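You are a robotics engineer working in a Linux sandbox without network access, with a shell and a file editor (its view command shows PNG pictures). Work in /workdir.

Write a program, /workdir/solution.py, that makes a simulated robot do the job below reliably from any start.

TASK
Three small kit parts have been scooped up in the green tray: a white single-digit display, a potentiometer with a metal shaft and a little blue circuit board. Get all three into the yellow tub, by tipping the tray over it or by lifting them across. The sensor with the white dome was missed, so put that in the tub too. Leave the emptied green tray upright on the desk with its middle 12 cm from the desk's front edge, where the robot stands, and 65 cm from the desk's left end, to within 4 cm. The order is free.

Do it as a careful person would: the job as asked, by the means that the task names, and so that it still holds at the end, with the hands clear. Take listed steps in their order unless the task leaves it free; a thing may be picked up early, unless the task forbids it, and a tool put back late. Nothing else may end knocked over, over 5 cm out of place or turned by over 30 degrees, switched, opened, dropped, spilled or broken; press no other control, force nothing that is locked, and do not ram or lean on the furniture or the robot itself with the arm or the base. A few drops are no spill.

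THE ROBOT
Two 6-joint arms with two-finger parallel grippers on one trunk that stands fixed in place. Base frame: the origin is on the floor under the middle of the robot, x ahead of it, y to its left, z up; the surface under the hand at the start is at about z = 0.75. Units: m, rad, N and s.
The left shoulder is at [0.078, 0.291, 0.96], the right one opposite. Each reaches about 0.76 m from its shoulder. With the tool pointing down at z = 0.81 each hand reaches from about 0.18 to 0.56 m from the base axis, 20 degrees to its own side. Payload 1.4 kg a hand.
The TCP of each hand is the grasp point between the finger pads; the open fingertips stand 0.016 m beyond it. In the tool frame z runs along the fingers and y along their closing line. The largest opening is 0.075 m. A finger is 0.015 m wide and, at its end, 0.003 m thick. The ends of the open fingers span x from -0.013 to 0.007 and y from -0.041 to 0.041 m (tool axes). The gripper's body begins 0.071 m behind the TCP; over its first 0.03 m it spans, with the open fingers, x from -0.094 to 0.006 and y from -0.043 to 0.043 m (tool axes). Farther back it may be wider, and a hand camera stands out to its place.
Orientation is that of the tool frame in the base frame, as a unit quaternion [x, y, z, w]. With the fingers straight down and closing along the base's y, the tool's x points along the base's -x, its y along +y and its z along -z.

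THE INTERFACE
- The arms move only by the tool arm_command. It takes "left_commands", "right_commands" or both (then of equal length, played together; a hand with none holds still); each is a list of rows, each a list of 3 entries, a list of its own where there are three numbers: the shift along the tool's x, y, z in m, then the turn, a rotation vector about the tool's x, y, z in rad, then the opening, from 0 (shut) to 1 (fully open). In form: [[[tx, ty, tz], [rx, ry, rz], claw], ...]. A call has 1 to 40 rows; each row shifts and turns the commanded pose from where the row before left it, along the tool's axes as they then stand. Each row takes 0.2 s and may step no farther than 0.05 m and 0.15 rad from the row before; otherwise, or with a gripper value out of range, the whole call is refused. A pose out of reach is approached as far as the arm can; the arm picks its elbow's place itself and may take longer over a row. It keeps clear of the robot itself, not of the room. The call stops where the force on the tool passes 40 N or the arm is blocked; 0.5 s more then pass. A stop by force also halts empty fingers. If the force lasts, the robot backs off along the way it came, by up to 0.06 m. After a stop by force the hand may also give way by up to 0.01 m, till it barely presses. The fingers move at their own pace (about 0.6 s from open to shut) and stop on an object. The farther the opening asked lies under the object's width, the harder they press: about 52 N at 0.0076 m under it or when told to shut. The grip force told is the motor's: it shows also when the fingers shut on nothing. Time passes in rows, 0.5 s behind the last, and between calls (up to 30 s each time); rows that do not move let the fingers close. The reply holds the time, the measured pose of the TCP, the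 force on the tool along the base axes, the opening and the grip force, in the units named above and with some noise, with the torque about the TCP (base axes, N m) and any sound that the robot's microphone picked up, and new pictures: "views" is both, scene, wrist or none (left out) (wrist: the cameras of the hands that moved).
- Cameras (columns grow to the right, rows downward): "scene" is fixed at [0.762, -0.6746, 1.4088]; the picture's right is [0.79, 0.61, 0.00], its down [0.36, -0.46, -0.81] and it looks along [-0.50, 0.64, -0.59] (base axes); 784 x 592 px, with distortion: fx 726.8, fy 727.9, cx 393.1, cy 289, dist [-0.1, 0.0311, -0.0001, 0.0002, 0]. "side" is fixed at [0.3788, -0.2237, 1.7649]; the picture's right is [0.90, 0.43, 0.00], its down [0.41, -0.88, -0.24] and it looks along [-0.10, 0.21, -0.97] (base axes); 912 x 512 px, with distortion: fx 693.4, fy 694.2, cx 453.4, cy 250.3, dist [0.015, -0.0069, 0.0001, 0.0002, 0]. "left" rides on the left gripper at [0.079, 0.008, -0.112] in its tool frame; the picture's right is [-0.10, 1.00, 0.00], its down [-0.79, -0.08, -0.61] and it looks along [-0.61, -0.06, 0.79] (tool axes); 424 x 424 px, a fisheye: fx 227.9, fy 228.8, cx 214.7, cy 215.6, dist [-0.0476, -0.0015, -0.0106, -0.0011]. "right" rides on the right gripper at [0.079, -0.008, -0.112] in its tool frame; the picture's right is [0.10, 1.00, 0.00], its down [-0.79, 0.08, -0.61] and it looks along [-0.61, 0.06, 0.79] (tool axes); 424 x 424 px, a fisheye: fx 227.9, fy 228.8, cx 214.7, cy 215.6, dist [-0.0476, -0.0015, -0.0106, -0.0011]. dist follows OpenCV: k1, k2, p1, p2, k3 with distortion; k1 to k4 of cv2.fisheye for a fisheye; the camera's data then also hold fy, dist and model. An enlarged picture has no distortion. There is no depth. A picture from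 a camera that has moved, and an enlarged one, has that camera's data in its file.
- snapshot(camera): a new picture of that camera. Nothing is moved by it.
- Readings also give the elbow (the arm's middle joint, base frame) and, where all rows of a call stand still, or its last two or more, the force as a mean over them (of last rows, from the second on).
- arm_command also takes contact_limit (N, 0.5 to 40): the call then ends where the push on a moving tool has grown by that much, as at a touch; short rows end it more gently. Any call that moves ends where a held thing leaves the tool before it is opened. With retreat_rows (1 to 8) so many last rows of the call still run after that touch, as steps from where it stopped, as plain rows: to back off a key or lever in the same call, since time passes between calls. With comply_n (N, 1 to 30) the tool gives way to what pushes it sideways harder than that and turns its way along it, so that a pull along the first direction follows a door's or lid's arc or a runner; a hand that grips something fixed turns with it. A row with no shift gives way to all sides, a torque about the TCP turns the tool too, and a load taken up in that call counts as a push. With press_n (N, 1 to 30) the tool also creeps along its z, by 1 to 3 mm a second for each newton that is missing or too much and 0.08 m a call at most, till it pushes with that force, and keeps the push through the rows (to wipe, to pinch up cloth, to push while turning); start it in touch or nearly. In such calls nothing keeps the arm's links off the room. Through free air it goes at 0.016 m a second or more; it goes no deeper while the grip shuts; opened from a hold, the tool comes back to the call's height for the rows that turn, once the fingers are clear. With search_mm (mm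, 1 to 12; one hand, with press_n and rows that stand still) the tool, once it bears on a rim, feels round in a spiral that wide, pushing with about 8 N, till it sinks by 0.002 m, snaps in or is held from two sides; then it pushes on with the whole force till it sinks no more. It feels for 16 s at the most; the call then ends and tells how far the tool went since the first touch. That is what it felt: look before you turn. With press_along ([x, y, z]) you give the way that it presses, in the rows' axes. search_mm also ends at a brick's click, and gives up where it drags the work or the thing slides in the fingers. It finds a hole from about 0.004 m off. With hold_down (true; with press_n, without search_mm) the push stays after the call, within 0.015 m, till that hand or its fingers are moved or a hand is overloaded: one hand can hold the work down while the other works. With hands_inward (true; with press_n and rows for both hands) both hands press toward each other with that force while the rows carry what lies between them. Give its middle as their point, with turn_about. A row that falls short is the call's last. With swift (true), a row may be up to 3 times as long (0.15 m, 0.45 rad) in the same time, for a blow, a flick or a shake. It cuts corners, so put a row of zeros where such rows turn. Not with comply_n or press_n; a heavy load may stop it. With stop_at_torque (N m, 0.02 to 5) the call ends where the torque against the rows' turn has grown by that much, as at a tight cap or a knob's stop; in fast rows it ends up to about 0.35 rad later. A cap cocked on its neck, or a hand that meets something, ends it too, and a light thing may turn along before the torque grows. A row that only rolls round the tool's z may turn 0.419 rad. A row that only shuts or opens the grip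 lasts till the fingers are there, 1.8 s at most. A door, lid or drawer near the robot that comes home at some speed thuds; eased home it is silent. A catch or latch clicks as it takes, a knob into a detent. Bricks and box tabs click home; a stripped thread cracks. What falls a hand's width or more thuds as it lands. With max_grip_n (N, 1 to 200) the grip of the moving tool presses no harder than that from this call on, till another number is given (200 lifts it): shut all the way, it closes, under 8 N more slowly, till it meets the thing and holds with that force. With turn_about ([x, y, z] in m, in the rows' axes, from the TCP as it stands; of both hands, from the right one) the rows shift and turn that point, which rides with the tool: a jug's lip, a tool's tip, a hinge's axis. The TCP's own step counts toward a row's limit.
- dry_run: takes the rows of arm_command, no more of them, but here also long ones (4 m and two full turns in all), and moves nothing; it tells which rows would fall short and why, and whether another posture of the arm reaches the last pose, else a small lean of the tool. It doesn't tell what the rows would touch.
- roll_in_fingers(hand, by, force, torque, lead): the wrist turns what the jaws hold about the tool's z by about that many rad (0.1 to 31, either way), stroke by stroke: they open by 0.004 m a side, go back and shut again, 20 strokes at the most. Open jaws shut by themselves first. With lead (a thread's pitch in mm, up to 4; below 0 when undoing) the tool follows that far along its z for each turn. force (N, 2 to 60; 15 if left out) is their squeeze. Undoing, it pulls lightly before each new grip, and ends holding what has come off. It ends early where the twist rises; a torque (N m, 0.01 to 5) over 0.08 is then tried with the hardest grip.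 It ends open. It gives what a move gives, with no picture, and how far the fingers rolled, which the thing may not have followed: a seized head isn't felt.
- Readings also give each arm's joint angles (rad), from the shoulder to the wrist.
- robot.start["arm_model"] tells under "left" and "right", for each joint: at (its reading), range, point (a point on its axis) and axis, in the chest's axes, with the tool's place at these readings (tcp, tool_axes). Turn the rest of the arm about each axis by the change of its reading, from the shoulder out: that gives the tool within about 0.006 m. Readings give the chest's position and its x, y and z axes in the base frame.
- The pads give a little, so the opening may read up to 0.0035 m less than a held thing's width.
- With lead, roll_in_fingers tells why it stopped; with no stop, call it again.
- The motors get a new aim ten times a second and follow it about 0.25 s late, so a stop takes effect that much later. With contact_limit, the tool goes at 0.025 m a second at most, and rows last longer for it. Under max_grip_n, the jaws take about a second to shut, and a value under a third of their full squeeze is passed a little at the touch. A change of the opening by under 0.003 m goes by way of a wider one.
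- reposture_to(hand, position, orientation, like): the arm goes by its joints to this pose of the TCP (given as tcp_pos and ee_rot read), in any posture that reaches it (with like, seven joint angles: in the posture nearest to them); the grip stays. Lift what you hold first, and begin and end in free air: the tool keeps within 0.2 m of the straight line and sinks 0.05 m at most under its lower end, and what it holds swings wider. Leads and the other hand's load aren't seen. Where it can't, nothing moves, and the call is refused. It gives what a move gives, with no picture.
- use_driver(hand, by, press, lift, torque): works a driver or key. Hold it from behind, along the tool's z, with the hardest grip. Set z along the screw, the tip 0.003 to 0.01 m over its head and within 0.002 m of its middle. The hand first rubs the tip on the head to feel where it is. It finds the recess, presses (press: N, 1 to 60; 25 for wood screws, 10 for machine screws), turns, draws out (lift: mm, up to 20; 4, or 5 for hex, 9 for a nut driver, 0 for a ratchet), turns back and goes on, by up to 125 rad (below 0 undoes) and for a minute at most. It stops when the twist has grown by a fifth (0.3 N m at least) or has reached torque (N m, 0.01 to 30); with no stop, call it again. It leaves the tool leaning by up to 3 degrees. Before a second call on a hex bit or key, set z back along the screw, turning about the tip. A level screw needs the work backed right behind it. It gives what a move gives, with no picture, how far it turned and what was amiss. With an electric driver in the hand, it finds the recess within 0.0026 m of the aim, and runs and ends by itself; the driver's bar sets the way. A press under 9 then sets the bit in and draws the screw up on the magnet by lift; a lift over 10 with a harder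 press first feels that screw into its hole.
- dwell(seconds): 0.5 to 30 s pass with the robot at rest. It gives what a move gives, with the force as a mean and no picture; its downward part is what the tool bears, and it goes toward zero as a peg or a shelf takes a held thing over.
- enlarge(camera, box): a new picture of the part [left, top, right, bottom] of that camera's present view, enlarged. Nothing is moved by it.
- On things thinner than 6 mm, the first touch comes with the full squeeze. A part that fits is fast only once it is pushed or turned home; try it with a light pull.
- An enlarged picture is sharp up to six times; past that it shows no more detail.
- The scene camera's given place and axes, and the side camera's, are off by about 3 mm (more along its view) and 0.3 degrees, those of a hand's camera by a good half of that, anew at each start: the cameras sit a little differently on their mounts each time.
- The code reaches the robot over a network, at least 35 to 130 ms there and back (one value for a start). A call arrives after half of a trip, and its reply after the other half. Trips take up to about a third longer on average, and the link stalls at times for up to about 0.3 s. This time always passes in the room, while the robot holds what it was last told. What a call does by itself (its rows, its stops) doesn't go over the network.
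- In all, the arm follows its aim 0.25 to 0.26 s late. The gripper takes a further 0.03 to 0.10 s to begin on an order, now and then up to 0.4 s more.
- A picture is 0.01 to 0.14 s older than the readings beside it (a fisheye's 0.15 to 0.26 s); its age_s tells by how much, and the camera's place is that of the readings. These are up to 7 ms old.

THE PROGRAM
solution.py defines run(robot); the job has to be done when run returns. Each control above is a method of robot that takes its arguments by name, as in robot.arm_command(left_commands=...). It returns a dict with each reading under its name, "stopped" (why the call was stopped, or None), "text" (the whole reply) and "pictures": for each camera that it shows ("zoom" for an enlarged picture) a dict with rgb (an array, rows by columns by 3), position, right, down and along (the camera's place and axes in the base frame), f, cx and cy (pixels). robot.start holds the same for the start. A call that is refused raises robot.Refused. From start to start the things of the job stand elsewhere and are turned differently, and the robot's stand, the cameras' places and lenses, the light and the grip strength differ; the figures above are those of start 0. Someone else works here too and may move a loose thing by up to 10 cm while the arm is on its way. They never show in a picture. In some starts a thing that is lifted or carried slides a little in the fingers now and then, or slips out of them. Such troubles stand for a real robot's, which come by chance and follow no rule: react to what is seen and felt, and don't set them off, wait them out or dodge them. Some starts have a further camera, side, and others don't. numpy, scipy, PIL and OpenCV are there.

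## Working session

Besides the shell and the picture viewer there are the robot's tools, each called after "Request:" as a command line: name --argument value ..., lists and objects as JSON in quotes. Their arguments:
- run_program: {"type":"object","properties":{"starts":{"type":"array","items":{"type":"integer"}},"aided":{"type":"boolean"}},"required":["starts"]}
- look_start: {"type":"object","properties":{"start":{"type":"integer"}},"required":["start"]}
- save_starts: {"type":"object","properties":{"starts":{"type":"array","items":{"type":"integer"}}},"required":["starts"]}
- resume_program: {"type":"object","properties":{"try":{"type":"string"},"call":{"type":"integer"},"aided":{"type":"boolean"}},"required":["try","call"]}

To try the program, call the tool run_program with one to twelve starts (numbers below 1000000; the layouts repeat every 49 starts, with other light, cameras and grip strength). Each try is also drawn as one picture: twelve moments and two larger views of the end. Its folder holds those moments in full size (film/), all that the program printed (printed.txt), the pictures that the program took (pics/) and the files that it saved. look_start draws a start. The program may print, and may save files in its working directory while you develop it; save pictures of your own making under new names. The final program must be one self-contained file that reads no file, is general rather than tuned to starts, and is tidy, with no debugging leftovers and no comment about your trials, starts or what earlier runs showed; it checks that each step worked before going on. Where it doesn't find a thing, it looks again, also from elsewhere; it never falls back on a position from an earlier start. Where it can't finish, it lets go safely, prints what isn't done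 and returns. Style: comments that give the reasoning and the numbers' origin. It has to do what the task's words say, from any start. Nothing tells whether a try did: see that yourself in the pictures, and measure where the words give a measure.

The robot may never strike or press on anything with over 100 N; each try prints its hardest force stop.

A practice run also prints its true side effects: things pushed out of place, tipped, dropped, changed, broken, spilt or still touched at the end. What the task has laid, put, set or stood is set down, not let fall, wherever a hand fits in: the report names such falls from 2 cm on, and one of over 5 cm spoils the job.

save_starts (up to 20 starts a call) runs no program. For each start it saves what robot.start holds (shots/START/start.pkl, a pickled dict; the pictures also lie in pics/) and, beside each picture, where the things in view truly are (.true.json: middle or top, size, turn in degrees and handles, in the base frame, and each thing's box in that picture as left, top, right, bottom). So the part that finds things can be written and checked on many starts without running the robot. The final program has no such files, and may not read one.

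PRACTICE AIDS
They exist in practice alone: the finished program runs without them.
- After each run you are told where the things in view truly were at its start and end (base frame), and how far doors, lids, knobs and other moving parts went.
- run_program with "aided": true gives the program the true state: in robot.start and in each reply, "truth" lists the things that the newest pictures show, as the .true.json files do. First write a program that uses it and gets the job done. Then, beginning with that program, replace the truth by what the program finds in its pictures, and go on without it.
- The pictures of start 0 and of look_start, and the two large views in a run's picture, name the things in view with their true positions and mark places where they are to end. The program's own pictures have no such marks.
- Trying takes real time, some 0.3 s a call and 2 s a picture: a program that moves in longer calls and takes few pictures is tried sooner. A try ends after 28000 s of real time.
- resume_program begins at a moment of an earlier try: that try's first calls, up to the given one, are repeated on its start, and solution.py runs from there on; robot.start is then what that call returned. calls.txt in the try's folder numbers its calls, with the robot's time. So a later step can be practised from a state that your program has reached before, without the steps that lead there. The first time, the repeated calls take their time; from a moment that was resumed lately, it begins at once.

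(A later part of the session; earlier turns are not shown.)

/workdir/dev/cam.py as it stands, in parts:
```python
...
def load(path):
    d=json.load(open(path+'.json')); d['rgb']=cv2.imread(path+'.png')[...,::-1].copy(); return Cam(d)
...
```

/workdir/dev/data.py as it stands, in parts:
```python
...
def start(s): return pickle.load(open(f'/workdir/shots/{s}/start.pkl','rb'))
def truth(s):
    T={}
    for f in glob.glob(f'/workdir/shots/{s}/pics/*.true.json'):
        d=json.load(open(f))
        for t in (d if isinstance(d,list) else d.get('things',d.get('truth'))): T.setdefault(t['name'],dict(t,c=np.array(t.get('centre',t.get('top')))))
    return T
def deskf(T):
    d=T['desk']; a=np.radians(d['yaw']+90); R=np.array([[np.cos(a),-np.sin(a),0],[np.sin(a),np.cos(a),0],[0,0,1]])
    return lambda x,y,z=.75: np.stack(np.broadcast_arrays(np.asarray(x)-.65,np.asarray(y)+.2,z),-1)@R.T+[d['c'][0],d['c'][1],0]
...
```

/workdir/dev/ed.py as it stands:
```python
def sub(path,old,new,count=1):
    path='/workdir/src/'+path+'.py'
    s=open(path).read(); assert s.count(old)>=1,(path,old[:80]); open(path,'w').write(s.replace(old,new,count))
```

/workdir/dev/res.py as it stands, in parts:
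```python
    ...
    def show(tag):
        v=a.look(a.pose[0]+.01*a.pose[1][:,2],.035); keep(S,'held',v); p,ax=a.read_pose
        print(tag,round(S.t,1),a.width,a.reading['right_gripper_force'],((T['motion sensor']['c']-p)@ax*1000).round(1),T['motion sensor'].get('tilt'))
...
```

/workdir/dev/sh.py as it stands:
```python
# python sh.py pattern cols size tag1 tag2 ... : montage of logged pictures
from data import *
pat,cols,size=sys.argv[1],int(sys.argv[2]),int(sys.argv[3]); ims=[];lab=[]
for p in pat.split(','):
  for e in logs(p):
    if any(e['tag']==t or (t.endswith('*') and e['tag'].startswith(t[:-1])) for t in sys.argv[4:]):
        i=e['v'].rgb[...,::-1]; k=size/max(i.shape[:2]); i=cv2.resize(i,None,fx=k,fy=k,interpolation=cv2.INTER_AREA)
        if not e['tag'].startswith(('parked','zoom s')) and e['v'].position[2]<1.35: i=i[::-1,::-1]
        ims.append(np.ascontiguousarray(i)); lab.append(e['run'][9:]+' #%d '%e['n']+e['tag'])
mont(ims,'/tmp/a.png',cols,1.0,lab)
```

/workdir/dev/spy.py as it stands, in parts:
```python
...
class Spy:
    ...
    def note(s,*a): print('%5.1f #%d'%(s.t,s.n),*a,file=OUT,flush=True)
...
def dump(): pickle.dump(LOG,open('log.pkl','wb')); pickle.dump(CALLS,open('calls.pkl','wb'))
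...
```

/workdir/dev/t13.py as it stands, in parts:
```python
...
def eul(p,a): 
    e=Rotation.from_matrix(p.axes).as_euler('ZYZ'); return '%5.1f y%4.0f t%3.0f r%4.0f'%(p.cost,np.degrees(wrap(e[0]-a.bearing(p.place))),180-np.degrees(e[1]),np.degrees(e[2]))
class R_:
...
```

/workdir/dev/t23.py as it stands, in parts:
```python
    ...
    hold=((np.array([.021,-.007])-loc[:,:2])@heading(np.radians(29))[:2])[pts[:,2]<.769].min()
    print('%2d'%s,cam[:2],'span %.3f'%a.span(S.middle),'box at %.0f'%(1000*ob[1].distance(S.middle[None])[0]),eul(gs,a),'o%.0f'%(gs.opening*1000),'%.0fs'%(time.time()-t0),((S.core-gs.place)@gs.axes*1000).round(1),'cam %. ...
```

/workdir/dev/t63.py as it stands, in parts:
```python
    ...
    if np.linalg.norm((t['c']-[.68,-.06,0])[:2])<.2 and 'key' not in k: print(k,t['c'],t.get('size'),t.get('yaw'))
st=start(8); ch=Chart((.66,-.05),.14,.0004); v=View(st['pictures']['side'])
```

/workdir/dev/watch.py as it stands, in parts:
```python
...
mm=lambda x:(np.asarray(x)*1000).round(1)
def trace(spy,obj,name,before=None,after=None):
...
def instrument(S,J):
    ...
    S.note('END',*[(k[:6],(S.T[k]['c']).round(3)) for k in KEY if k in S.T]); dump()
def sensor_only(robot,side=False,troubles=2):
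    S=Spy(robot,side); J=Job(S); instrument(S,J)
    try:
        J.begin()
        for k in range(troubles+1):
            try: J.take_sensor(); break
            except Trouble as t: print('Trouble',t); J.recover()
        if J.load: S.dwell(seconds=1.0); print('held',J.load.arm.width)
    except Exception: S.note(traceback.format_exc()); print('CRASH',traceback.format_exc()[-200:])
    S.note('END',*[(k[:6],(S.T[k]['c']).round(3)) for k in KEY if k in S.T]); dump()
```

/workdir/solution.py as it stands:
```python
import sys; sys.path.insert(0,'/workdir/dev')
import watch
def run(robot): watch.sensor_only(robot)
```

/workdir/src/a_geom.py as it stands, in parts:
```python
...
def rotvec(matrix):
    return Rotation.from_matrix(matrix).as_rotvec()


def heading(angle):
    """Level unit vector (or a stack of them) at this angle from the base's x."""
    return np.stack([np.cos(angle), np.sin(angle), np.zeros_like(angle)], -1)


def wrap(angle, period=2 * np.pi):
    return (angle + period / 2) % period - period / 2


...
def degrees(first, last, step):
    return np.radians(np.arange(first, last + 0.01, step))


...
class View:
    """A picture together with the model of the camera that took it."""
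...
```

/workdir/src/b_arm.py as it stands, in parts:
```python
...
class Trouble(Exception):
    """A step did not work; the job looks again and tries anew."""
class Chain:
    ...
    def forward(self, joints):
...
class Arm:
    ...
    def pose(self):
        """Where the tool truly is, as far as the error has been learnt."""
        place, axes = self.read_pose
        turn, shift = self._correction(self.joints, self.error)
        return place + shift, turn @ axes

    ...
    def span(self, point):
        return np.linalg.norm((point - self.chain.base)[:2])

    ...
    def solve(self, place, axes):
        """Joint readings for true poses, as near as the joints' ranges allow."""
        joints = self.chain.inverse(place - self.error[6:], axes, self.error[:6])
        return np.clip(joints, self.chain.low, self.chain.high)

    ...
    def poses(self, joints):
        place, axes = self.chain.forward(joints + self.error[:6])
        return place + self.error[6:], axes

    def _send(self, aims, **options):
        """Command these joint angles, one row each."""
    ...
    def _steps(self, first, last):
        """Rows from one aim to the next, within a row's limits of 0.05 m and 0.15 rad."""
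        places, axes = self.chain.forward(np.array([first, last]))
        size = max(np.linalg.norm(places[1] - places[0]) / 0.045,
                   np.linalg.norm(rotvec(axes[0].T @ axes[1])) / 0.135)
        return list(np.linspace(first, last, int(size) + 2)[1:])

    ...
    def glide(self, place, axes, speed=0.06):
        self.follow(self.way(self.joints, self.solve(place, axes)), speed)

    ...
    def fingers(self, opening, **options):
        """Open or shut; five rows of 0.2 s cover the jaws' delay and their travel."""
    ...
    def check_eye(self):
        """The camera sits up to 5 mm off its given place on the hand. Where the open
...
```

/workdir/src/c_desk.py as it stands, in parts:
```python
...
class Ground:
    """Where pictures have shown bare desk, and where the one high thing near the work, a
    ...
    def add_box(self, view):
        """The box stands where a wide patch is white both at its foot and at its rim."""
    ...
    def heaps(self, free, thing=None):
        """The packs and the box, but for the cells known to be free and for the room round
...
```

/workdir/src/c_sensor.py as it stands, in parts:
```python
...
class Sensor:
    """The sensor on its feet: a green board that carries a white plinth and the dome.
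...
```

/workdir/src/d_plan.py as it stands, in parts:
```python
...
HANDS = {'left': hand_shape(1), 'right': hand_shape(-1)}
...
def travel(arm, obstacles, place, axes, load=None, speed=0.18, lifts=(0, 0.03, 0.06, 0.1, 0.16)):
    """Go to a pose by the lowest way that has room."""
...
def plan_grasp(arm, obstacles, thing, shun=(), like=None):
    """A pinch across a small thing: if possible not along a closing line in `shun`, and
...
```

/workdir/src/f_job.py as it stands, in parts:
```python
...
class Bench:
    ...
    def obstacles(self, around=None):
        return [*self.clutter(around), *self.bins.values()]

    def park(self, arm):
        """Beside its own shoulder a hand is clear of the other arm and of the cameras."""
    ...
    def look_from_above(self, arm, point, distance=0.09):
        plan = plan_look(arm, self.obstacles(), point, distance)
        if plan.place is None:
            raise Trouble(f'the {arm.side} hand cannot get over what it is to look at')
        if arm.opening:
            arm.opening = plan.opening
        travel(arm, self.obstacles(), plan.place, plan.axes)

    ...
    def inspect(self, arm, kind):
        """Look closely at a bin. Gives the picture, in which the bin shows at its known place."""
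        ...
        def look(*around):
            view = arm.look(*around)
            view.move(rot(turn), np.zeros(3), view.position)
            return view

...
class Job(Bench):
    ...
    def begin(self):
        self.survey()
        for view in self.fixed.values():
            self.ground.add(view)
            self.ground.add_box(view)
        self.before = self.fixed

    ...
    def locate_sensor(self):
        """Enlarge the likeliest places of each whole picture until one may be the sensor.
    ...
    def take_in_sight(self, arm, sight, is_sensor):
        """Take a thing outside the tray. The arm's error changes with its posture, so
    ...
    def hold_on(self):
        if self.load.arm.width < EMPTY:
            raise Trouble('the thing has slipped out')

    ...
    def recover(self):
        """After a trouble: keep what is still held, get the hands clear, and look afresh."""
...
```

```bash
cd /workdir/dev; cp -r ../src /tmp/src_027; cat ed.py; python - <<'E'
from ed import sub
sub('b_arm','''    # Friction holds each joint this far (rad) behind its aim, as aims and readings show.
    FRICTION = np.array([0.003, 0.011, 0.005, 0.005, 0.0045, 0.0045])
''','''    # Friction holds each joint this far (rad) behind its aim, as aims and readings show.
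    # The shoulder's grows with its load: by so much for each metre that the arm spans.
    FRICTION, FRICTION_BY_SPAN = np.array([0.003, 0.003, 0.006, 0.005, 0.005, 0.005]), 0.021
''')
sub('b_arm','''            aims += self._steps(aims[-1], target + self.bias + self.sense * self.FRICTION)
        self._send(aims[1:])
''','''            aims += self._steps(aims[-1], self._led(target))
        self._send(aims[1:])

    def _led(self, target):
        """The aim that brings the joints to a target, given the sense in which they turn."""
        friction = self.FRICTION.copy()
        friction[1] += self.FRICTION_BY_SPAN * self.span(self.chain.forward(target)[0])
        return target + self.bias + self.sense * friction
''')
sub('b_arm','''    def settle(self, place, axes, within=0.0015, tries=4):''','''    def _missing(self, place, axes):
        """By how much the joints fall short of a pose. Near a straight elbow they would
        have to turn far for the last millimetre, so what gains under 4 cm a radian is left."""
        places, turned = self.poses(self.joints + 1e-4 * np.eye(7, 6, -1))
        rates = np.c_[places[1:] - places[0], 0.3 * rotvec(turned[1:] @ turned[0].T)] / 1e-4
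        at, now = self.pose
        off = np.r_[place - at, 0.3 * rotvec(axes @ now.T)]
        return np.linalg.solve(rates @ rates.T + 0.04 ** 2 * np.eye(6), rates @ off)

    def settle(self, place, axes, within=0.0015, tries=4):''')
sub('b_arm','''            missing = target - self.joints
''','''            missing = self._missing(place, axes)
''')
sub('b_arm','''self._send(self._steps(self.aim, target + self.bias + sense * self.FRICTION))''','''self._send(self._steps(self.aim, self._led(target)))''')
sub('f_job','''        how far short it stayed; over 7 mm, it has met something."""''','''        how far short it stayed."""''')
sub('f_job','''        short = np.linalg.norm(arm.pose[0] - plan.place)
        return short if short > 0.007 else arm.settle(plan.place, plan.axes, tries=2)''','''        # More than friction explains, and it has met something: then it must not push on.
        short = np.linalg.norm(arm.pose[0] - plan.place)
        if short > 0.003 + 0.014 * arm.span(plan.place):
            return short
        return arm.settle(plan.place, plan.axes, tries=3)''')
sub('f_job','''            for kind in sorted((TRAY, TUB), key=lambda kind: kind not in self.bins):
                self.inspect(arm, kind)
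                self.ground.add(arm.look())
''','''            for kind in sorted((TRAY, TUB), key=lambda kind: kind not in self.bins):
                # Either bin will do, should the other be too far from this arm.
                with suppress(Trouble):
                    self.inspect(arm, kind)
                    self.ground.add(arm.look())
            if not arm.sightings:
                raise Trouble(f'the {arm.side} hand saw neither tray nor tub from close by')
''')
E
cat > t66.py <<'E'
from t13 import *
import warnings; warnings.simplefilter('ignore')
for s in map(int,sys.argv[2:]):
  for packs in eval(sys.argv[1]):
    Ground.PACKS=packs; cam='scene'
    t0=time.time();st=start(s);T=truth(s);f=deskf(T); a=Arm(R_(st),'right'); y0=np.radians(T['desk']['yaw']+90)
    S=Sensor(np.r_[f(.619,-.107,.7623),y0+np.radians(-34)],1); G=Ground(); v=View(st['pictures'][cam]); G.add(v);G.add_box(v)
    ob=G.heaps(np.zeros_like(G.bare),S)
    gs=plan_grasp(a,ob,S)
    H,sh,_=HANDS['right']; H=H.copy(); H[:,1]+=sh*gs.opening/2; pts=H@gs.axes.T+gs.place; cam_z=pts[H[:,0]>.06][:,2].min()
    loc=(pts-S.middle)@rot(UP*y0); low=pts[:,2]<.79; wall=(.0225-np.tan(np.radians(7))*loc[:,0]-loc[:,1])[low&(loc[:,0]>-.17)].min()
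    hold=((np.array([.021,-.007])-loc[:,:2])@heading(np.radians(29))[:2])[pts[:,2]<.769].min()
    c=gs.axes[:,1]
    print('%2d'%s,packs,'span %.3f'%a.span(S.middle),eul(gs,a),'slope %.0f askew %.0f'%(np.degrees(np.arcsin(c[2])),np.degrees(wrap(np.arctan2(c[1],c[0])-S.yaw,np.pi))),'o%.0f'%(gs.opening*1000),((S.core-gs.place)@gs.axes*1000).round(1),'tips %.3f cam %.3f wall %.0f holder %.0f'%(pts[:,2].min(),cam_z,wall*1000,hold*1000),'bend %.2f'%(a.solve(gs.place,gs.axes)[2]-.24))
E
python t66.py '(.763,.767,.771)' 8 26 7 22 0
```

```text
def sub(path,old,new,count=1):
    path='/workdir/src/'+path+'.py'
    s=open(path).read(); assert s.count(old)>=1,(path,old[:80]); open(path,'w').write(s.replace(old,new,count))
 8 0.763 span 0.721  22.5 y  17 t 58 r -26 slope -22 askew 0 o35 [ 5.  -1.8 10.5] tips 0.754 cam 0.764 wall 2 holder 5 bend 0.23
 8 0.767 span 0.721  25.8 y  15 t 57 r -29 slope -24 askew -0 o36 [ 4.9 -1.9 10.5] tips 0.753 cam 0.767 wall 0 holder 5 bend 0.23
 8 0.771 span 0.721  31.5 y  14 t 57 r -30 slope -24 askew 0 o33 [ 4.8 -2.  10.3] tips 0.753 cam 0.768 wall 0 holder 6 bend 0.23
26 0.763 span 0.702  12.0 y  19 t 52 r  -7 slope -5 askew -13 o43 [-5.1 -0.3 14.1] tips 0.754 cam 0.767 wall 5 holder 8 bend 0.23
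26 0.767 span 0.702  16.8 y  22 t 53 r -16 slope -13 askew -4 o39 [ 0.6 -0.6 11. ] tips 0.754 cam 0.768 wall 3 holder 4 bend 0.23
26 0.771 span 0.702  20.5 y  23 t 54 r -21 slope -17 askew -0 o38 [ 3.8 -1.2  9.6] tips 0.754 cam 0.771 wall 1 holder 3 bend 0.23
 7 0.763 span 0.687   7.6 y  31 t 52 r -14 slope -11 askew -1 o38 [-0.3 -0.5 10.9] tips 0.754 cam 0.770 wall 6 holder 3 bend 0.31
 7 0.767 span 0.687  11.5 y  27 t 51 r -11 slope -9 askew -6 o40 [-2.  -0.5 11.9] tips 0.754 cam 0.773 wall 5 holder 6 bend 0.28
 7 0.771 span 0.687  15.0 y  28 t 50 r -16 slope -12 askew -2 o38 [ 1.  -0.6 10.1] tips 0.754 cam 0.776 wall 3 holder 2 bend 0.24
22 0.763 span 0.676   3.6 y  28 t 51 r  -5 slope -4 askew -0 o38 [-4.4 -0.2 11.5] tips 0.754 cam 0.770 wall 9 holder 2 bend 0.45
22 0.767 span 0.676   6.7 y  28 t 49 r  -5 slope -4 askew -0 o38 [-5.6 -0.2 12.8] tips 0.754 cam 0.774 wall 11 holder 4 bend 0.41
22 0.771 span 0.676   9.8 y  25 t 48 r  -8 slope -6 askew -0 o38 [-2.3 -0.3 10.2] tips 0.754 cam 0.777 wall 6 holder 0 bend 0.35
 0 0.763 span 0.592   1.2 y  38 t 30 r  -0 slope -0 askew 0 o38 [-10.2  -0.   10.8] tips 0.754 cam 0.819 wall 7 holder 5 bend 0.54
 0 0.767 span 0.592   2.2 y  40 t 30 r   3 slope 1 askew 0 o38 [-8.   0.1 10.2] tips 0.754 cam 0.819 wall 5 holder 3 bend 0.45
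 0 0.771 span 0.592   4.0 y  40 t 30 r   3 slope 1 askew 0 o38 [-6.1  0.1  9.1] tips 0.754 cam 0.818 wall 3 holder 1 bend 0.45
```

```bash
cd /workdir/dev; python - <<'E'
from ed import sub
sub('d_plan','''        # Pads that do not reach some way past the thing's middle squeeze it away; under their
        # straight edge it is drawn nearer instead, so that edge needs 3 mm less. Only a level
        # closing line meets the flat sides and so may sit beside the middle.
        shares = np.linspace(-1, 1, 5)[:, None] * np.maximum(1 - slope / 15, 0)
        x, _, z = np.einsum('kni,nij->jkn', middle + shares[..., None] * thing.slack - places, axes)
        cover = np.min([STATIONS[-1] - z, 0.009 - x,
                        0.75 * (x - np.interp(z, STATIONS, SLANTED_EDGE))], 0).max(0)
''','''        # Pads that do not reach some way past the thing's middle squeeze it away; under their
        # straight edge it is drawn nearer instead, so that edge needs 3 mm less.
        x, _, z = np.einsum('ni,nij->jn', middle - places, axes)
        cover = np.min([STATIONS[-1] - z, 0.009 - x, 0.75 * (x - np.interp(z, STATIONS, SLANTED_EDGE))], 0)
''')
sub('c_desk','''        self.slack = np.zeros(3)
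''','')
sub('c_sensor','''    @property
    def slack(self):
        """How far the pads may sit from the core either way: the long sides are flat."""
        return 0.009 * heading(self.yaw + np.pi / 2)

''','')
E
python t66.py '(.763,)' 8 26 7 22 34 0
cat >> watch.py <<'E'

def sensor_many(robot,side=False,times=3):
    S=Spy(robot,side); J=Job(S); instrument(S,J); T=S.T
    def pos(): t=T['motion sensor']; return '%s y%s t%s'%(mm(t['c']-c0).round(),t['yaw'],t.get('tilt',0))
    def app(r,arm,p,*a): print(eul(p,arm),'err',mm(arm.pose[0]-p.place),'T%.2f'%np.linalg.norm(arm.reading[arm.side+'_ft_torque']),end=' ')
    trace(S,J,'approach',after=app)
    try:
        J.begin(); arm=J.arms[1]; J.park(J.arms[0]); arm.fingers(.075); arm.check_eye(); J.inspect(arm,TUB); J.ground.add(arm.look())
        J.sensor=J.locate_sensor(); c0=T['motion sensor']['c']
        for k in range(times):
            try:
                J.look_from_above(arm,J.sensor.middle); J.take_in_sight(arm,partial(J.sight_sensor,arm),True)
                g=J.load.grasp; w=arm.width; arm.look(); print('w%.1f'%(w*1000),pos(),end=' ')
                J.look_from_above(arm,J.bins[TUB].middle); arm.look(); print('carried w%.1f'%(arm.width*1000),end=' '); J.hold_on()
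                travel(arm,J.obstacles(),g.place+CARRY*UP,g.axes,speed=.12); away=g.place+.01*(UP-g.axes[:,2]); arm.glide(np.r_[away[:2],g.place[2]+CARRY],g.axes); arm.glide(away,g.axes); arm.glide(g.place,g.axes,speed=.03); arm.settle(g.place,g.axes)
                arm.fingers(g.opening); J.load=None; arm.glide(away,g.axes); arm.glide(g.place+HOVER*UP,g.axes); arm.look(); print('back',pos())
            except Trouble as t: print('Trouble',t); J.recover(); J.let_go=None; J.shun.clear()
            if not J.sensor: break
    except Exception: S.note(traceback.format_exc()); print('CRASH',traceback.format_exc()[-200:])
    dump()
E
sed -i 's/sensor_only/sensor_many/' ../solution.py
```

```text
 8 0.763 span 0.721  22.5 y  17 t 58 r -26 slope -22 askew 0 o35 [ 5.  -1.8 10.5] tips 0.754 cam 0.764 wall 2 holder 5 bend 0.23
26 0.763 span 0.702  14.7 y  26 t 55 r -17 slope -14 askew 0 o38 [ 2.  -0.9 10. ] tips 0.754 cam 0.766 wall 4 holder 3 bend 0.23
 7 0.763 span 0.687   8.8 y  32 t 53 r -13 slope -11 askew -0 o38 [ 0.5 -0.5  9.7] tips 0.754 cam 0.769 wall 5 holder 2 bend 0.23
22 0.763 span 0.676   4.4 y  27 t 51 r  -6 slope -5 askew -0 o38 [-1.8 -0.3  9.1] tips 0.754 cam 0.770 wall 6 holder -1 bend 0.45
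34 0.763 span 0.676   4.5 y  28 t 51 r  -5 slope -4 askew -0 o38 [-2.6 -0.2  9.3] tips 0.754 cam 0.770 wall 7 holder -0 bend 0.40
 0 0.763 span 0.592   2.9 y  37 t 42 r  -0 slope -0 askew -0 o38 [-4.  -0.   8.3] tips 0.754 cam 0.791 wall 5 holder -0 bend 0.89
```

Request:
run_program --starts '[988,1003,1006,1025,987]' --aided true

```text
start 988: the program ran to its end; ended at 84 s after 46 calls; force stops 0; side effects: none; picture: runs/028_start988/film.png
truly, at the start (base frame, m): motion sensor middle [0.719, -0.007, 0.764], turned -34.0 degrees; spent cell tub top [0.374, 0.068, 0.752], turned 136.0 degrees; motor driver board middle [0.537, 0.2, 0.76], turned -90.0 degrees; single-digit display middle [0.475, 0.197, 0.759], turned -90.0 degrees; potentiometer middle [0.506, 0.205, 0.762], turned -90.0 degrees; parts tray middle [0.493, 0.21, 0.763], turned 0.0 degrees; desk middle [0.75, -0.1, 0.375], turned -90.0 degrees; spent cell tub middle [0.374, 0.068, 0.775], turned 136.0 degrees; fan rig switch middle [0.599, -0.57, 0.779], slid to 0.0 (shut 0.0, open 0.008); remote right key middle [0.615, -0.27, 0.759], slid to -0.0 (shut 0.0, open 0.0); remote three key middle [0.611, -0.252, 0.759], slid to -0.0 (shut 0.0, open 0.0); remote six key middle [0.609, -0.242, 0.759], slid to -0.0 (shut 0.0, open 0.0); remote nine key middle [0.606, -0.232, 0.759], slid to -0.0 (shut 0.0, open 0.0); remote up key middle [0.629, -0.278, 0.759], slid to -0.0 (shut 0.0, open 0.0); remote ok key middle [0.626, -0.268, 0.759], slid to -0.0 (shut 0.0, open 0.0); remote hash key middle [0.604, -0.223, 0.759], slid to -0.0 (shut 0.0, open 0.0)
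truly, at the end (base frame, m): motion sensor middle [0.443, 0.145, 0.761], turned -131.0 degrees; spent cell tub top [0.374, 0.068, 0.752], turned 136.0 degrees; motor driver board middle [0.537, 0.2, 0.76], turned -90.0 degrees; single-digit display middle [0.475, 0.197, 0.759], turned -90.0 degrees; potentiometer middle [0.506, 0.205, 0.762], turned -90.0 degrees; parts tray middle [0.493, 0.21, 0.763], turned 0.0 degrees; desk middle [0.75, -0.1, 0.375], turned -90.0 degrees; fan rig switch middle [0.599, -0.57, 0.779], slid to 0.0 (shut 0.0, open 0.008)
truly, parts that move: fan rig switch slides from 0 (shut) to 8 (open) mm: 0 at the start, 0 to 0 on the way, 0 at the end; remote right key slides from 0 (shut) to 0 (open) mm: -0 at the start, -0 to -0 on the way, -0 at the end; remote three key slides from 0 (shut) to 0 (open) mm: -0 at the start, -0 to -0 on the way, -0 at the end; remote six key slides from 0 (shut) to 0 (open) mm: -0 at the start, -0 to -0 on the way, -0 at the end; remote nine key slides from 0 (shut) to 0 (open) mm: -0 at the start, -0 to -0 on the way, -0 at the end; remote up key slides from 0 (shut) to 0 (open) mm: -0 at the start, -0 to -0 on the way, -0 at the end; remote ok key slides from 0 (shut) to 0 (open) mm: -0 at the start, -0 to -0 on the way, -0 at the end; remote hash key slides from 0 (shut) to 0 (open) mm: -0 at the start, -0 to -0 on the way, -0 at the end
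 21.2 y  16 t 57 r -24 err [-0.1  0.  -1.2] T0.04 w26.0 [-6. -4. 73.] y-35.0 t1 Trouble the right arm was stopped: stopped in row 11 (right hand): the held thing left the tool; the commanded pose is now the measured one
Trouble the sensor is not where it seemed to be

start 1003: the program ran to its end; ended at 145 s after 86 calls; force stops 0; side effects: none; picture: runs/028_start1003/film.png
truly, at the start (base frame, m): motion sensor middle [0.719, -0.007, 0.764], turned -34.0 degrees; spent cell tub top [0.344, 0.012, 0.752], turned -16.0 degrees; motor driver board middle [0.537, 0.2, 0.76], turned -90.0 degrees; single-digit display middle [0.475, 0.197, 0.759], turned -90.0 degrees; potentiometer middle [0.506, 0.205, 0.762], turned -90.0 degrees; parts tray middle [0.493, 0.21, 0.763], turned 0.0 degrees; desk middle [0.75, -0.1, 0.375], turned -90.0 degrees; spent cell tub middle [0.344, 0.012, 0.775], turned -16.0 degrees; fan rig switch middle [0.599, -0.57, 0.779], slid to 0.0 (shut 0.0, open 0.008); remote right key middle [0.615, -0.27, 0.759], slid to -0.0 (shut 0.0, open 0.0); remote three key middle [0.611, -0.252, 0.759], slid to -0.0 (shut 0.0, open 0.0); remote six key middle [0.609, -0.242, 0.759], slid to -0.0 (shut 0.0, open 0.0); remote nine key middle [0.606, -0.232, 0.759], slid to -0.0 (shut 0.0, open 0.0); remote hash key middle [0.604, -0.223, 0.759], slid to -0.0 (shut 0.0, open 0.0); remote down key middle [0.624, -0.259, 0.759], slid to -0.0 (shut 0.0, open 0.0); remote two key middle [0.621, -0.25, 0.759], slid to -0.0 (shut 0.0, open 0.0)
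truly, at the end (base frame, m): motion sensor middle [0.737, -0.003, 0.766], turned 3.0 degrees; spent cell tub top [0.344, 0.012, 0.752], turned -16.0 degrees; motor driver board middle [0.537, 0.2, 0.76], turned -90.0 degrees; single-digit display middle [0.475, 0.197, 0.759], turned -90.0 degrees; potentiometer middle [0.506, 0.205, 0.762], turned -90.0 degrees; parts tray middle [0.493, 0.21, 0.763], turned 0.0 degrees; desk middle [0.75, -0.1, 0.375], turned -90.0 degrees; fan rig switch middle [0.599, -0.57, 0.779], slid to 0.0 (shut 0.0, open 0.008); speed knob middle [0.595, -0.656, 0.782], turned to 0.0 degrees (shut 0.0, open 270.0)
truly, parts that move: fan rig switch slides from 0 (shut) to 8 (open) mm: 0 at the start, 0 to 0 on the way, 0 at the end; remote right key slides from 0 (shut) to 0 (open) mm: -0 at the start, -0 to -0 on the way, -0 at the end; remote three key slides from 0 (shut) to 0 (open) mm: -0 at the start, -0 to -0 on the way, -0 at the end; remote six key slides from 0 (shut) to 0 (open) mm: -0 at the start, -0 to -0 on the way, -0 at the end; remote nine key slides from 0 (shut) to 0 (open) mm: -0 at the start, -0 to -0 on the way, -0 at the end; remote hash key slides from 0 (shut) to 0 (open) mm: -0 at the start, -0 to -0 on the way, -0 at the end; remote down key slides from 0 (shut) to 0 (open) mm: -0 at the start, -0 to -0 on the way, -0 at the end; remote two key slides from 0 (shut) to 0 (open) mm: -0 at the start, -0 to -0 on the way, -0 at the end
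 20.0 y  15 t 57 r -25 err [ 3.1  1.6 12.8] T0.06 Trouble the fingers met something on their way in
 21.2 y  14 t 57 r -25 err [-0.1  0.4  0.8] T0.06 w21.2 [-2. -6. 62.] y-33.0 t1 carried w21.2 back [9. 0. 0.] y-31.0 t0
 22.9 y  16 t 58 r -29 err [-1.8 -1.  -0.8] T0.05 Trouble the fingers caught nothing

start 1006: the program ran to its end; ended at 48 s after 25 calls; force stops 0; side effects: none; picture: runs/028_start1006/film.png
truly, at the start (base frame, m): motion sensor middle [0.719, -0.057, 0.764], turned -34.0 degrees; spent cell tub top [0.468, -0.116, 0.752], turned 48.0 degrees; motor driver board middle [0.537, 0.15, 0.76], turned -90.0 degrees; single-digit display middle [0.475, 0.147, 0.759], turned -90.0 degrees; potentiometer middle [0.506, 0.155, 0.762], turned -90.0 degrees; parts tray middle [0.492, 0.16, 0.763], turned 0.0 degrees; desk middle [0.75, -0.15, 0.375], turned -90.0 degrees; remote right key middle [0.615, -0.32, 0.759], slid to -0.0 (shut 0.0, open 0.0); remote three key middle [0.611, -0.302, 0.759], slid to -0.0 (shut 0.0, open 0.0); remote six key middle [0.609, -0.292, 0.759], slid to -0.0 (shut 0.0, open 0.0); remote nine key middle [0.606, -0.282, 0.759], slid to -0.0 (shut 0.0, open 0.0); remote hash key middle [0.604, -0.273, 0.759], slid to -0.0 (shut 0.0, open 0.0); spent cell tub middle [0.468, -0.116, 0.775], turned 48.0 degrees; fan rig switch middle [0.599, -0.62, 0.779], slid to 0.0 (shut 0.0, open 0.008); remote up key middle [0.628, -0.328, 0.759], slid to -0.0 (shut 0.0, open 0.0); remote ok key middle [0.626, -0.318, 0.759], slid to -0.0 (shut 0.0, open 0.0)
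truly, at the end (base frame, m): motion sensor middle [0.719, -0.057, 0.764], turned -34.0 degrees; spent cell tub top [0.468, -0.116, 0.752], turned 48.0 degrees; motor driver board middle [0.537, 0.15, 0.76], turned -90.0 degrees; single-digit display middle [0.475, 0.147, 0.759], turned -90.0 degrees; potentiometer middle [0.506, 0.155, 0.762], turned -90.0 degrees; parts tray middle [0.492, 0.16, 0.763], turned 0.0 degrees; desk middle [0.75, -0.15, 0.375], turned -90.0 degrees; fan rig switch middle [0.599, -0.62, 0.779], slid to 0.0 (shut 0.0, open 0.008)
truly, parts that move: remote right key slides from 0 (shut) to 0 (open) mm: -0 at the start, -0 to -0 on the way, -0 at the end; remote three key slides from 0 (shut) to 0 (open) mm: -0 at the start, -0 to -0 on the way, -0 at the end; remote six key slides from 0 (shut) to 0 (open) mm: -0 at the start, -0 to -0 on the way, -0 at the end; remote nine key slides from 0 (shut) to 0 (open) mm: -0 at the start, -0 to -0 on the way, -0 at the end; remote hash key slides from 0 (shut) to 0 (open) mm: -0 at the start, -0 to -0 on the way, -0 at the end; fan rig switch slides from 0 (shut) to 8 (open) mm: 0 at the start, 0 to 0 on the way, 0 at the end; remote up key slides from 0 (shut) to 0 (open) mm: -0 at the start, -0 to -0 on the way, -0 at the end; remote ok key slides from 0 (shut) to 0 (open) mm: -0 at the start, -0 to -0 on the way, -0 at the end
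Trouble the sensor is not where it seemed to be

start 1025: the program ran to its end; ended at 73 s after 45 calls; force stops 0; side effects: none; picture: runs/028_start1025/film.png
truly, at the start (base frame, m): motion sensor middle [0.719, -0.057, 0.764], turned -34.0 degrees; spent cell tub top [0.371, 0.043, 0.752], turned -95.0 degrees; motor driver board middle [0.537, 0.15, 0.76], turned -90.0 degrees; single-digit display middle [0.475, 0.147, 0.759], turned -90.0 degrees; potentiometer middle [0.506, 0.155, 0.762], turned -90.0 degrees; parts tray middle [0.492, 0.16, 0.763], turned 0.0 degrees; desk middle [0.75, -0.15, 0.375], turned -90.0 degrees; spent cell tub middle [0.371, 0.043, 0.775], turned -95.0 degrees; potentiometer shaft middle [0.518, 0.15, 0.762], turned to 0.0 degrees (shut 0.0, open 300.0); sleeved remote control middle [0.62, -0.294, 0.756], turned -168.0 degrees; left kit box clip middle [0.657, 0.311, 0.766], turned to 80.0 degrees (shut 0.0, open 80.0); fan rig switch middle [0.599, -0.62, 0.779], slid to 0.0 (shut 0.0, open 0.008); fresh alkaline cell middle [0.657, -0.44, 0.761], turned -90.0 degrees; sealed character display pack middle [0.579, -0.165, 0.761], turned 0.0 degrees; fresh alkaline cell middle [0.674, -0.44, 0.761], turned -90.0 degrees
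truly, at the end (base frame, m): motion sensor middle [0.719, -0.057, 0.764], turned -34.0 degrees; spent cell tub top [0.371, 0.043, 0.752], turned -95.0 degrees; motor driver board middle [0.537, 0.15, 0.76], turned -90.0 degrees; single-digit display middle [0.475, 0.147, 0.759], turned -90.0 degrees; potentiometer middle [0.506, 0.155, 0.762], turned -90.0 degrees; parts tray middle [0.492, 0.16, 0.763], turned 0.0 degrees; desk middle [0.75, -0.15, 0.375], turned -90.0 degrees; fan rig switch middle [0.599, -0.62, 0.779], slid to 0.0 (shut 0.0, open 0.008)
truly, parts that move: potentiometer shaft turns from 0 (shut) to 300 (open) degrees: 0 at the start, 0 to 0 on the way, 0 at the end; left kit box clip turns from 0 (shut) to 80 (open) degrees: 80 at the start, 80 to 80 on the way, 80 at the end; fan rig switch slides from 0 (shut) to 8 (open) mm: 0 at the start, 0 to 0 on the way, 0 at the end; kit box lid turns from 0 (shut) to 186 (open) degrees: 186 at the start, 186 to 186 on the way, 186 at the end
Trouble the sensor is not where it seemed to be

start 987: the program ran to its end; ended at 107 s after 62 calls; force stops 2, the hardest at 40 N; side effects: none; picture: runs/028_start987/film.png
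truly, at the start (base frame, m): motion sensor middle [0.719, -0.107, 0.764], turned -34.0 degrees; spent cell tub top [0.389, -0.068, 0.752], turned 174.0 degrees; motor driver board middle [0.537, 0.1, 0.76], turned -90.0 degrees; single-digit display middle [0.475, 0.097, 0.759], turned -90.0 degrees; potentiometer middle [0.506, 0.105, 0.762], turned -90.0 degrees; parts tray middle [0.492, 0.11, 0.763], turned 0.0 degrees; desk middle [0.75, -0.2, 0.375], turned -90.0 degrees; potentiometer shaft middle [0.518, 0.1, 0.762], turned to 0.0 degrees (shut 0.0, open 300.0); spent cell tub middle [0.389, -0.068, 0.775], turned 174.0 degrees; remote three key middle [0.611, -0.352, 0.759], slid to -0.0 (shut 0.0, open 0.0); remote six key middle [0.609, -0.342, 0.759], slid to -0.0 (shut 0.0, open 0.0); remote right key middle [0.615, -0.37, 0.759], slid to -0.0 (shut 0.0, open 0.0); remote nine key middle [0.606, -0.332, 0.759], slid to -0.0 (shut 0.0, open 0.0); remote hash key middle [0.604, -0.323, 0.759], slid to -0.0 (shut 0.0, open 0.0); remote down key middle [0.623, -0.359, 0.759], slid to -0.0 (shut 0.0, open 0.0); remote two key middle [0.621, -0.35, 0.759], slid to -0.0 (shut 0.0, open 0.0)
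truly, at the end (base frame, m): motion sensor middle [0.725, -0.106, 0.764], turned -40.0 degrees; spent cell tub top [0.389, -0.068, 0.752], turned 174.0 degrees; motor driver board middle [0.537, 0.1, 0.76], turned -90.0 degrees; single-digit display middle [0.475, 0.097, 0.759], turned -90.0 degrees; potentiometer middle [0.506, 0.105, 0.762], turned -90.0 degrees; parts tray middle [0.492, 0.11, 0.763], turned 0.0 degrees; desk middle [0.75, -0.2, 0.375], turned -90.0 degrees; contact spring middle [0.759, -0.125, 0.761], slid to -0.0 (shut 0.0, open 0.008); black battery lead middle [0.739, -0.179, 0.755]; red battery lead middle [0.742, -0.181, 0.755]; contact spring middle [0.787, -0.093, 0.761], slid to -0.0 (shut 0.0, open 0.008); battery holder middle [0.787, -0.136, 0.76], turned 28.0 degrees; jumper wire middle [0.726, -0.046, 0.756], turned 0.0 degrees; humidity sensor middle [0.748, -0.195, 0.755], turned 3.0 degrees; contact spring middle [0.801, -0.12, 0.761], slid to -0.0 (shut 0.0, open 0.008); ultrasonic sensor middle [0.646, -0.159, 0.759], turned -103.0 degrees
truly, parts that move: potentiometer shaft turns from 0 (shut) to 300 (open) degrees: 0 at the start, 0 to 0 on the way, 0 at the end; remote three key slides from 0 (shut) to 0 (open) mm: -0 at the start, -0 to -0 on the way, -0 at the end; remote six key slides from 0 (shut) to 0 (open) mm: -0 at the start, -0 to -0 on the way, -0 at the end; remote right key slides from 0 (shut) to 0 (open) mm: -0 at the start, -0 to -0 on the way, -0 at the end; remote nine key slides from 0 (shut) to 0 (open) mm: -0 at the start, -0 to -0 on the way, -0 at the end; remote hash key slides from 0 (shut) to 0 (open) mm: -0 at the start, -0 to -0 on the way, -0 at the end; remote down key slides from 0 (shut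) to 0 (open) mm: -0 at the start, -0 to -0 on the way, -0 at the end; remote two key slides from 0 (shut) to 0 (open) mm: -0 at the start, -0 to -0 on the way, -0 at the end
 12.8 y  31 t 51 r -13 err [ 0.5  0.7 -0.2] T0.09 w25.0 [-5. -3. 63.] y-36.0 t1 carried w25.0 back [ 4. -1.  0.] y-38.0 t0
Trouble the right arm was stopped: stopped in row 5 (right hand): the force on the tool passed its limit at 40 N (the readings are from after the stop); the commanded pose is now the measured one
CRASH rm.Trouble: the right arm was stopped: stopped in row 6 (right hand): the force on the tool passed its limit at 40 N (the readings are from after the stop); the commanded pose is now the measured one
```

```bash
cd /workdir; for s in 988 1003 1006 1025 987; do echo "=== $s"; grep -v "survey\|eye\|== " runs/028_start$s/notes.txt | cut -c1-150 | head -34; done; cd dev; python sh.py '028_start1006,028_start1025,028_start987,028_start988' 6 250 'zoom right' 'sensor'
```

```text
=== 988
  9.7 #6   fingers 0.075 0.075
 18.0 #11 inspect right yellow tub [-0.7 -2.4] 0.0 [ 0.3  0.1  0.1 -0.5  2.  -2.7] [-2. -1. -2.]
 25.6 #18   fit_sensor [ 0.716  -0.008   0.7623] 0.8
 38.6 #21   fit_sensor [ 0.7159 -0.0067  0.7623] 0.84
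 38.6 #21 sight 0.84 [ 0.7168 -0.0087  0.7632] 143.0
 44.3 #24   fit_sensor [ 0.7168 -0.0087  0.7632] 0.49
 44.3 #24 sight 0.49 [ 0.7183 -0.0101  0.7616] 143.0
 50.7 #28 approach right 1.2  21.2 y  16 t 57 r -24 o 38.7 err [-0.1  0.  -1.2] bend 0.22
 53.1 #29   fingers 0.0 0.026
 54.5 #30    MOVED motion sensor [ 0.721 -0.009  0.767] -> [ 0.714 -0.01   0.785] -35.0 0
 60.5 #34    MOVED motion sensor [ 0.713 -0.011  0.837] -> [0.443 0.145 0.761] -131.0 150
 60.5 #34    TEXT stopped in row 11 (right hand): the held thing left the tool; the commanded pose is now the measured one ['heard: thud', 'stopped in
 62.1 #35   fingers 0.0 0.0
 76.3 #42   fit_sensor [ 0.7183 -0.0101  0.7616] 0.21
 76.3 #42 TROUBLE sight_sensor the sensor is not where it seemed to be
=== 1003
 10.1 #6   fingers 0.075 0.0751
 18.0 #11 inspect right yellow tub [-4.4  7.5] 0.2 [ 0.5  0.2  0.1  0.   1.3 -2.2] [ 1.  5. -0.]
 25.3 #18   fit_sensor [0.713  0.001  0.7623] 0.84
 39.1 #21   fit_sensor [0.7151 0.0007 0.7623] 0.81
 39.1 #21 sight 0.81 [0.7154 0.0009 0.7635] 144.0
 44.6 #24   fit_sensor [0.7154 0.0009 0.7635] 0.46
 44.6 #24 sight 0.46 [ 0.7181 -0.001   0.7617] 144.0
 51.5 #29 approach right 13.3  20.0 y  15 t 57 r -25 o 38.9 err [ 3.1  1.6 12.8] bend 0.21
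 53.3 #30   fingers 0.046 0.0461
 70.4 #38   fit_sensor [ 0.7181 -0.001   0.7617] 0.85
 70.4 #38 sight 0.85 [0.7149 0.0014 0.7627] 142.0
 75.6 #41   fit_sensor [0.7149 0.0014 0.7627] 0.46
 75.6 #41 sight 0.46 [ 0.7184 -0.0014  0.7617] 142.0
 81.8 #45 approach right 1.0  21.2 y  14 t 57 r -25 o 35.9 err [-0.1  0.4  0.8] bend 0.22
 84.5 #46    MOVED motion sensor [ 0.72  -0.008  0.764] -> [ 0.724 -0.009  0.766] -34.0 2
 84.5 #46   fingers 0.0 0.0214
 85.7 #47    MOVED motion sensor [ 0.724 -0.009  0.766] -> [ 0.716 -0.012  0.772] -33.0 1
 92.7 #51    MOVED motion sensor [ 0.717 -0.013  0.826] -> [0.362 0.032 0.874] -54.0 53
 98.4 #54    MOVED motion sensor [0.362 0.032 0.874] -> [ 0.721 -0.008  0.825] -33.0 2
 99.4 #55    MOVED motion sensor [ 0.721 -0.008  0.825] -> [ 0.714 -0.014  0.822] -34.0 1
102.8 #57    MOVED motion sensor [ 0.714 -0.015  0.767] -> [ 0.726 -0.009  0.765] -33.0 6
107.6 #62   fingers 0.0359 0.0356
115.8 #69   fit_sensor [ 0.7184 -0.0014  0.7617] 0.81
115.8 #69 sight 0.81 [0.7194 0.0006 0.765 ] 146.0
121.5 #72   fit_sensor [0.7194 0.0006 0.765 ] 0.55
121.5 #72 sight 0.55 [ 0.7238 -0.0031  0.7623] 146.0
129.3 #79 approach right 2.2  22.9 y  16 t 58 r -29 o 39.3 err [-1.8 -1.  -0.8] bend 0.24
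132.9 #80    MOVED motion sensor [ 0.729 -0.007  0.764] -> [ 0.737 -0.003  0.766] 3.0 9
132.9 #80   fingers 0.0 0.0
134.7 #81   fingers 0.02 0.02
=== 1006
 10.4 #6   fingers 0.075 0.0749
 17.9 #11 inspect right yellow tub [-2.6  4.6] -0.2 [-0.1  0.   0.  -0.1 -1.7 -0.9] [-2. -2. -1.]
 24.7 #18   fit_sensor [ 0.716  -0.05    0.7623] 0.84
 39.6 #21   fit_sensor [ 0.7169 -0.0521  0.7623] 0.34
 39.6 #21 TROUBLE sight_sensor the sensor is not where it seemed to be
=== 1025
 10.1 #6   fingers 0.075 0.0749
 18.2 #11 inspect right yellow tub [ 1.6 -4.8] 0.1 [-0.8  0.6  0.4  2.6  0.6 -1.1] [ 8. -2. -1.]
 25.5 #18   fit_sensor [ 0.713  -0.464   0.7623] 0.4
 25.5 #19   fit_sensor [ 0.74   -0.461   0.7623] 0.39
 25.5 #20   fit_sensor [ 0.662  -0.464   0.7623] 0.39
 25.5 #21   fit_sensor [ 0.593  -0.692   0.7623] 0.35
 25.5 #22   fit_sensor [0.491  0.145  0.7623] 0.31
 25.5 #23   fit_sensor [ 0.746  -0.191   0.7623] 0.29
 48.9 #28   fit_sensor [0.476  0.145  0.7623] 0.4
 50.9 #30   fit_sensor [0.581  0.127  0.7623] 0.42
 52.7 #32   fit_sensor [0.587  0.178  0.7623] 0.37
 54.6 #34   fit_sensor [0.545  0.109  0.7623] 0.33
 56.4 #36   fit_sensor [0.512  0.142  0.7623] 0.21
 58.1 #38   fit_sensor [0.803  0.037  0.7623] 0.13
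 63.5 #41   fit_sensor [0.5912 0.1337 0.7623] 0.39
 63.5 #41 TROUBLE sight_sensor the sensor is not where it seemed to be
=== 987
 10.7 #6   fingers 0.075 0.075
 18.4 #11 inspect right yellow tub [-1.6  1.3] -0.5 [-0.9  0.5  0.3  2.6 -0.2  2.3] [ 9. -0.  1.]
 25.1 #18   fit_sensor [ 0.719  -0.107   0.7623] 0.77
 39.9 #21   fit_sensor [ 0.7198 -0.1067  0.7623] 0.74
 39.9 #21 sight 0.74 [ 0.7233 -0.1074  0.766 ] 145.0
 46.5 #24   fit_sensor [ 0.7233 -0.1074  0.766 ] 0.6
 46.5 #24 sight 0.6 [ 0.7206 -0.1102  0.7565] 145.0
 55.7 #31 approach right 0.9  12.8 y  31 t 51 r -13 o 37.7 err [ 0.5  0.7 -0.2] bend 0.38
 57.9 #32   fingers 0.0 0.0251
 59.4 #33    MOVED motion sensor [ 0.722 -0.106  0.764] -> [ 0.714 -0.108  0.769] -36.0 1
 66.5 #37    MOVED motion sensor [ 0.714 -0.11   0.827] -> [ 0.424 -0.045  0.876] -62.0 50
 71.8 #40    MOVED motion sensor [ 0.424 -0.045  0.876] -> [ 0.706 -0.105  0.803] -34.0 7
 73.2 #41    MOVED motion sensor [ 0.706 -0.105  0.803] -> [ 0.712 -0.109  0.828] -35.0 8
 76.7 #43    MOVED motion sensor [ 0.71  -0.111  0.766] -> [ 0.721 -0.107  0.766] -35.0 8
 79.3 #45   fingers 0.0377 0.0374
 88.2 #52   fit_sensor [ 0.7206 -0.1102  0.7565] 0.82
 88.2 #52 sight 0.82 [ 0.7206 -0.1086  0.7593] 141.0
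 94.2 #55   fit_sensor [ 0.7206 -0.1086  0.7593] 0.44
 94.2 #55 sight 0.44 [ 0.7251 -0.1122  0.7595] 141.0
102.4 #60    TEXT stopped in row 5 (right hand): the force on the tool passed its limit at 40 N (the readings are from after the stop); the commanded 
102.4 #60 TROUBLE approach the right arm was stopped: stopped in row 5 (right hand): the force on the tool passed its limit at 40 N (the readings are 
104.3 #61   fingers 0.0466 0.0466
106.6 #62    TEXT stopped in row 6 (right hand): the force on the tool passed its limit at 40 N (the readings are from after the stop); the commanded 
106.6 #62 TROUBLE recover the right arm was stopped: stopped in row 6 (right hand): the force on the tool passed its limit at 40 N (the readings are f
106.6 #62 Traceback (most recent call last):
  File "/workdir/dev/watch.py", line 88, in sensor_many
    J.look_from_above(arm,J.sensor.middle); J.take_in_sight(arm,partial(J.sight_sensor,arm),True)
                                            ~~~~~~~~~~~~~~~^^^^^^^^^^^^^^^^^^^^^^^^^^^^^^^^^^^^^^
  File "/workdir/src/f_job.py", line 402, in take_in_sight
    self.pick(arm, plan, (thing.cloud - plan.place) @ plan.axes, is_sensor)
    ~~~~~~~~~^^^^^^^^^^^^^^^^^^^^^^^^^^^^^^^^^^^^^^^^^^^^^^^^^^^^^^^^^^^^^^
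  File "/workdir/src/f_job.py", line 460, in pick
    if self.approach(arm, plan, -0.02 * plan.axes[:, 2]) > (0.004 if is_sensor else 0.007):
       ~~~~~~~~~~~~~^^^^^^^^^^^^^^^^^^^^^^^^^^^^^^^^^^^^
```

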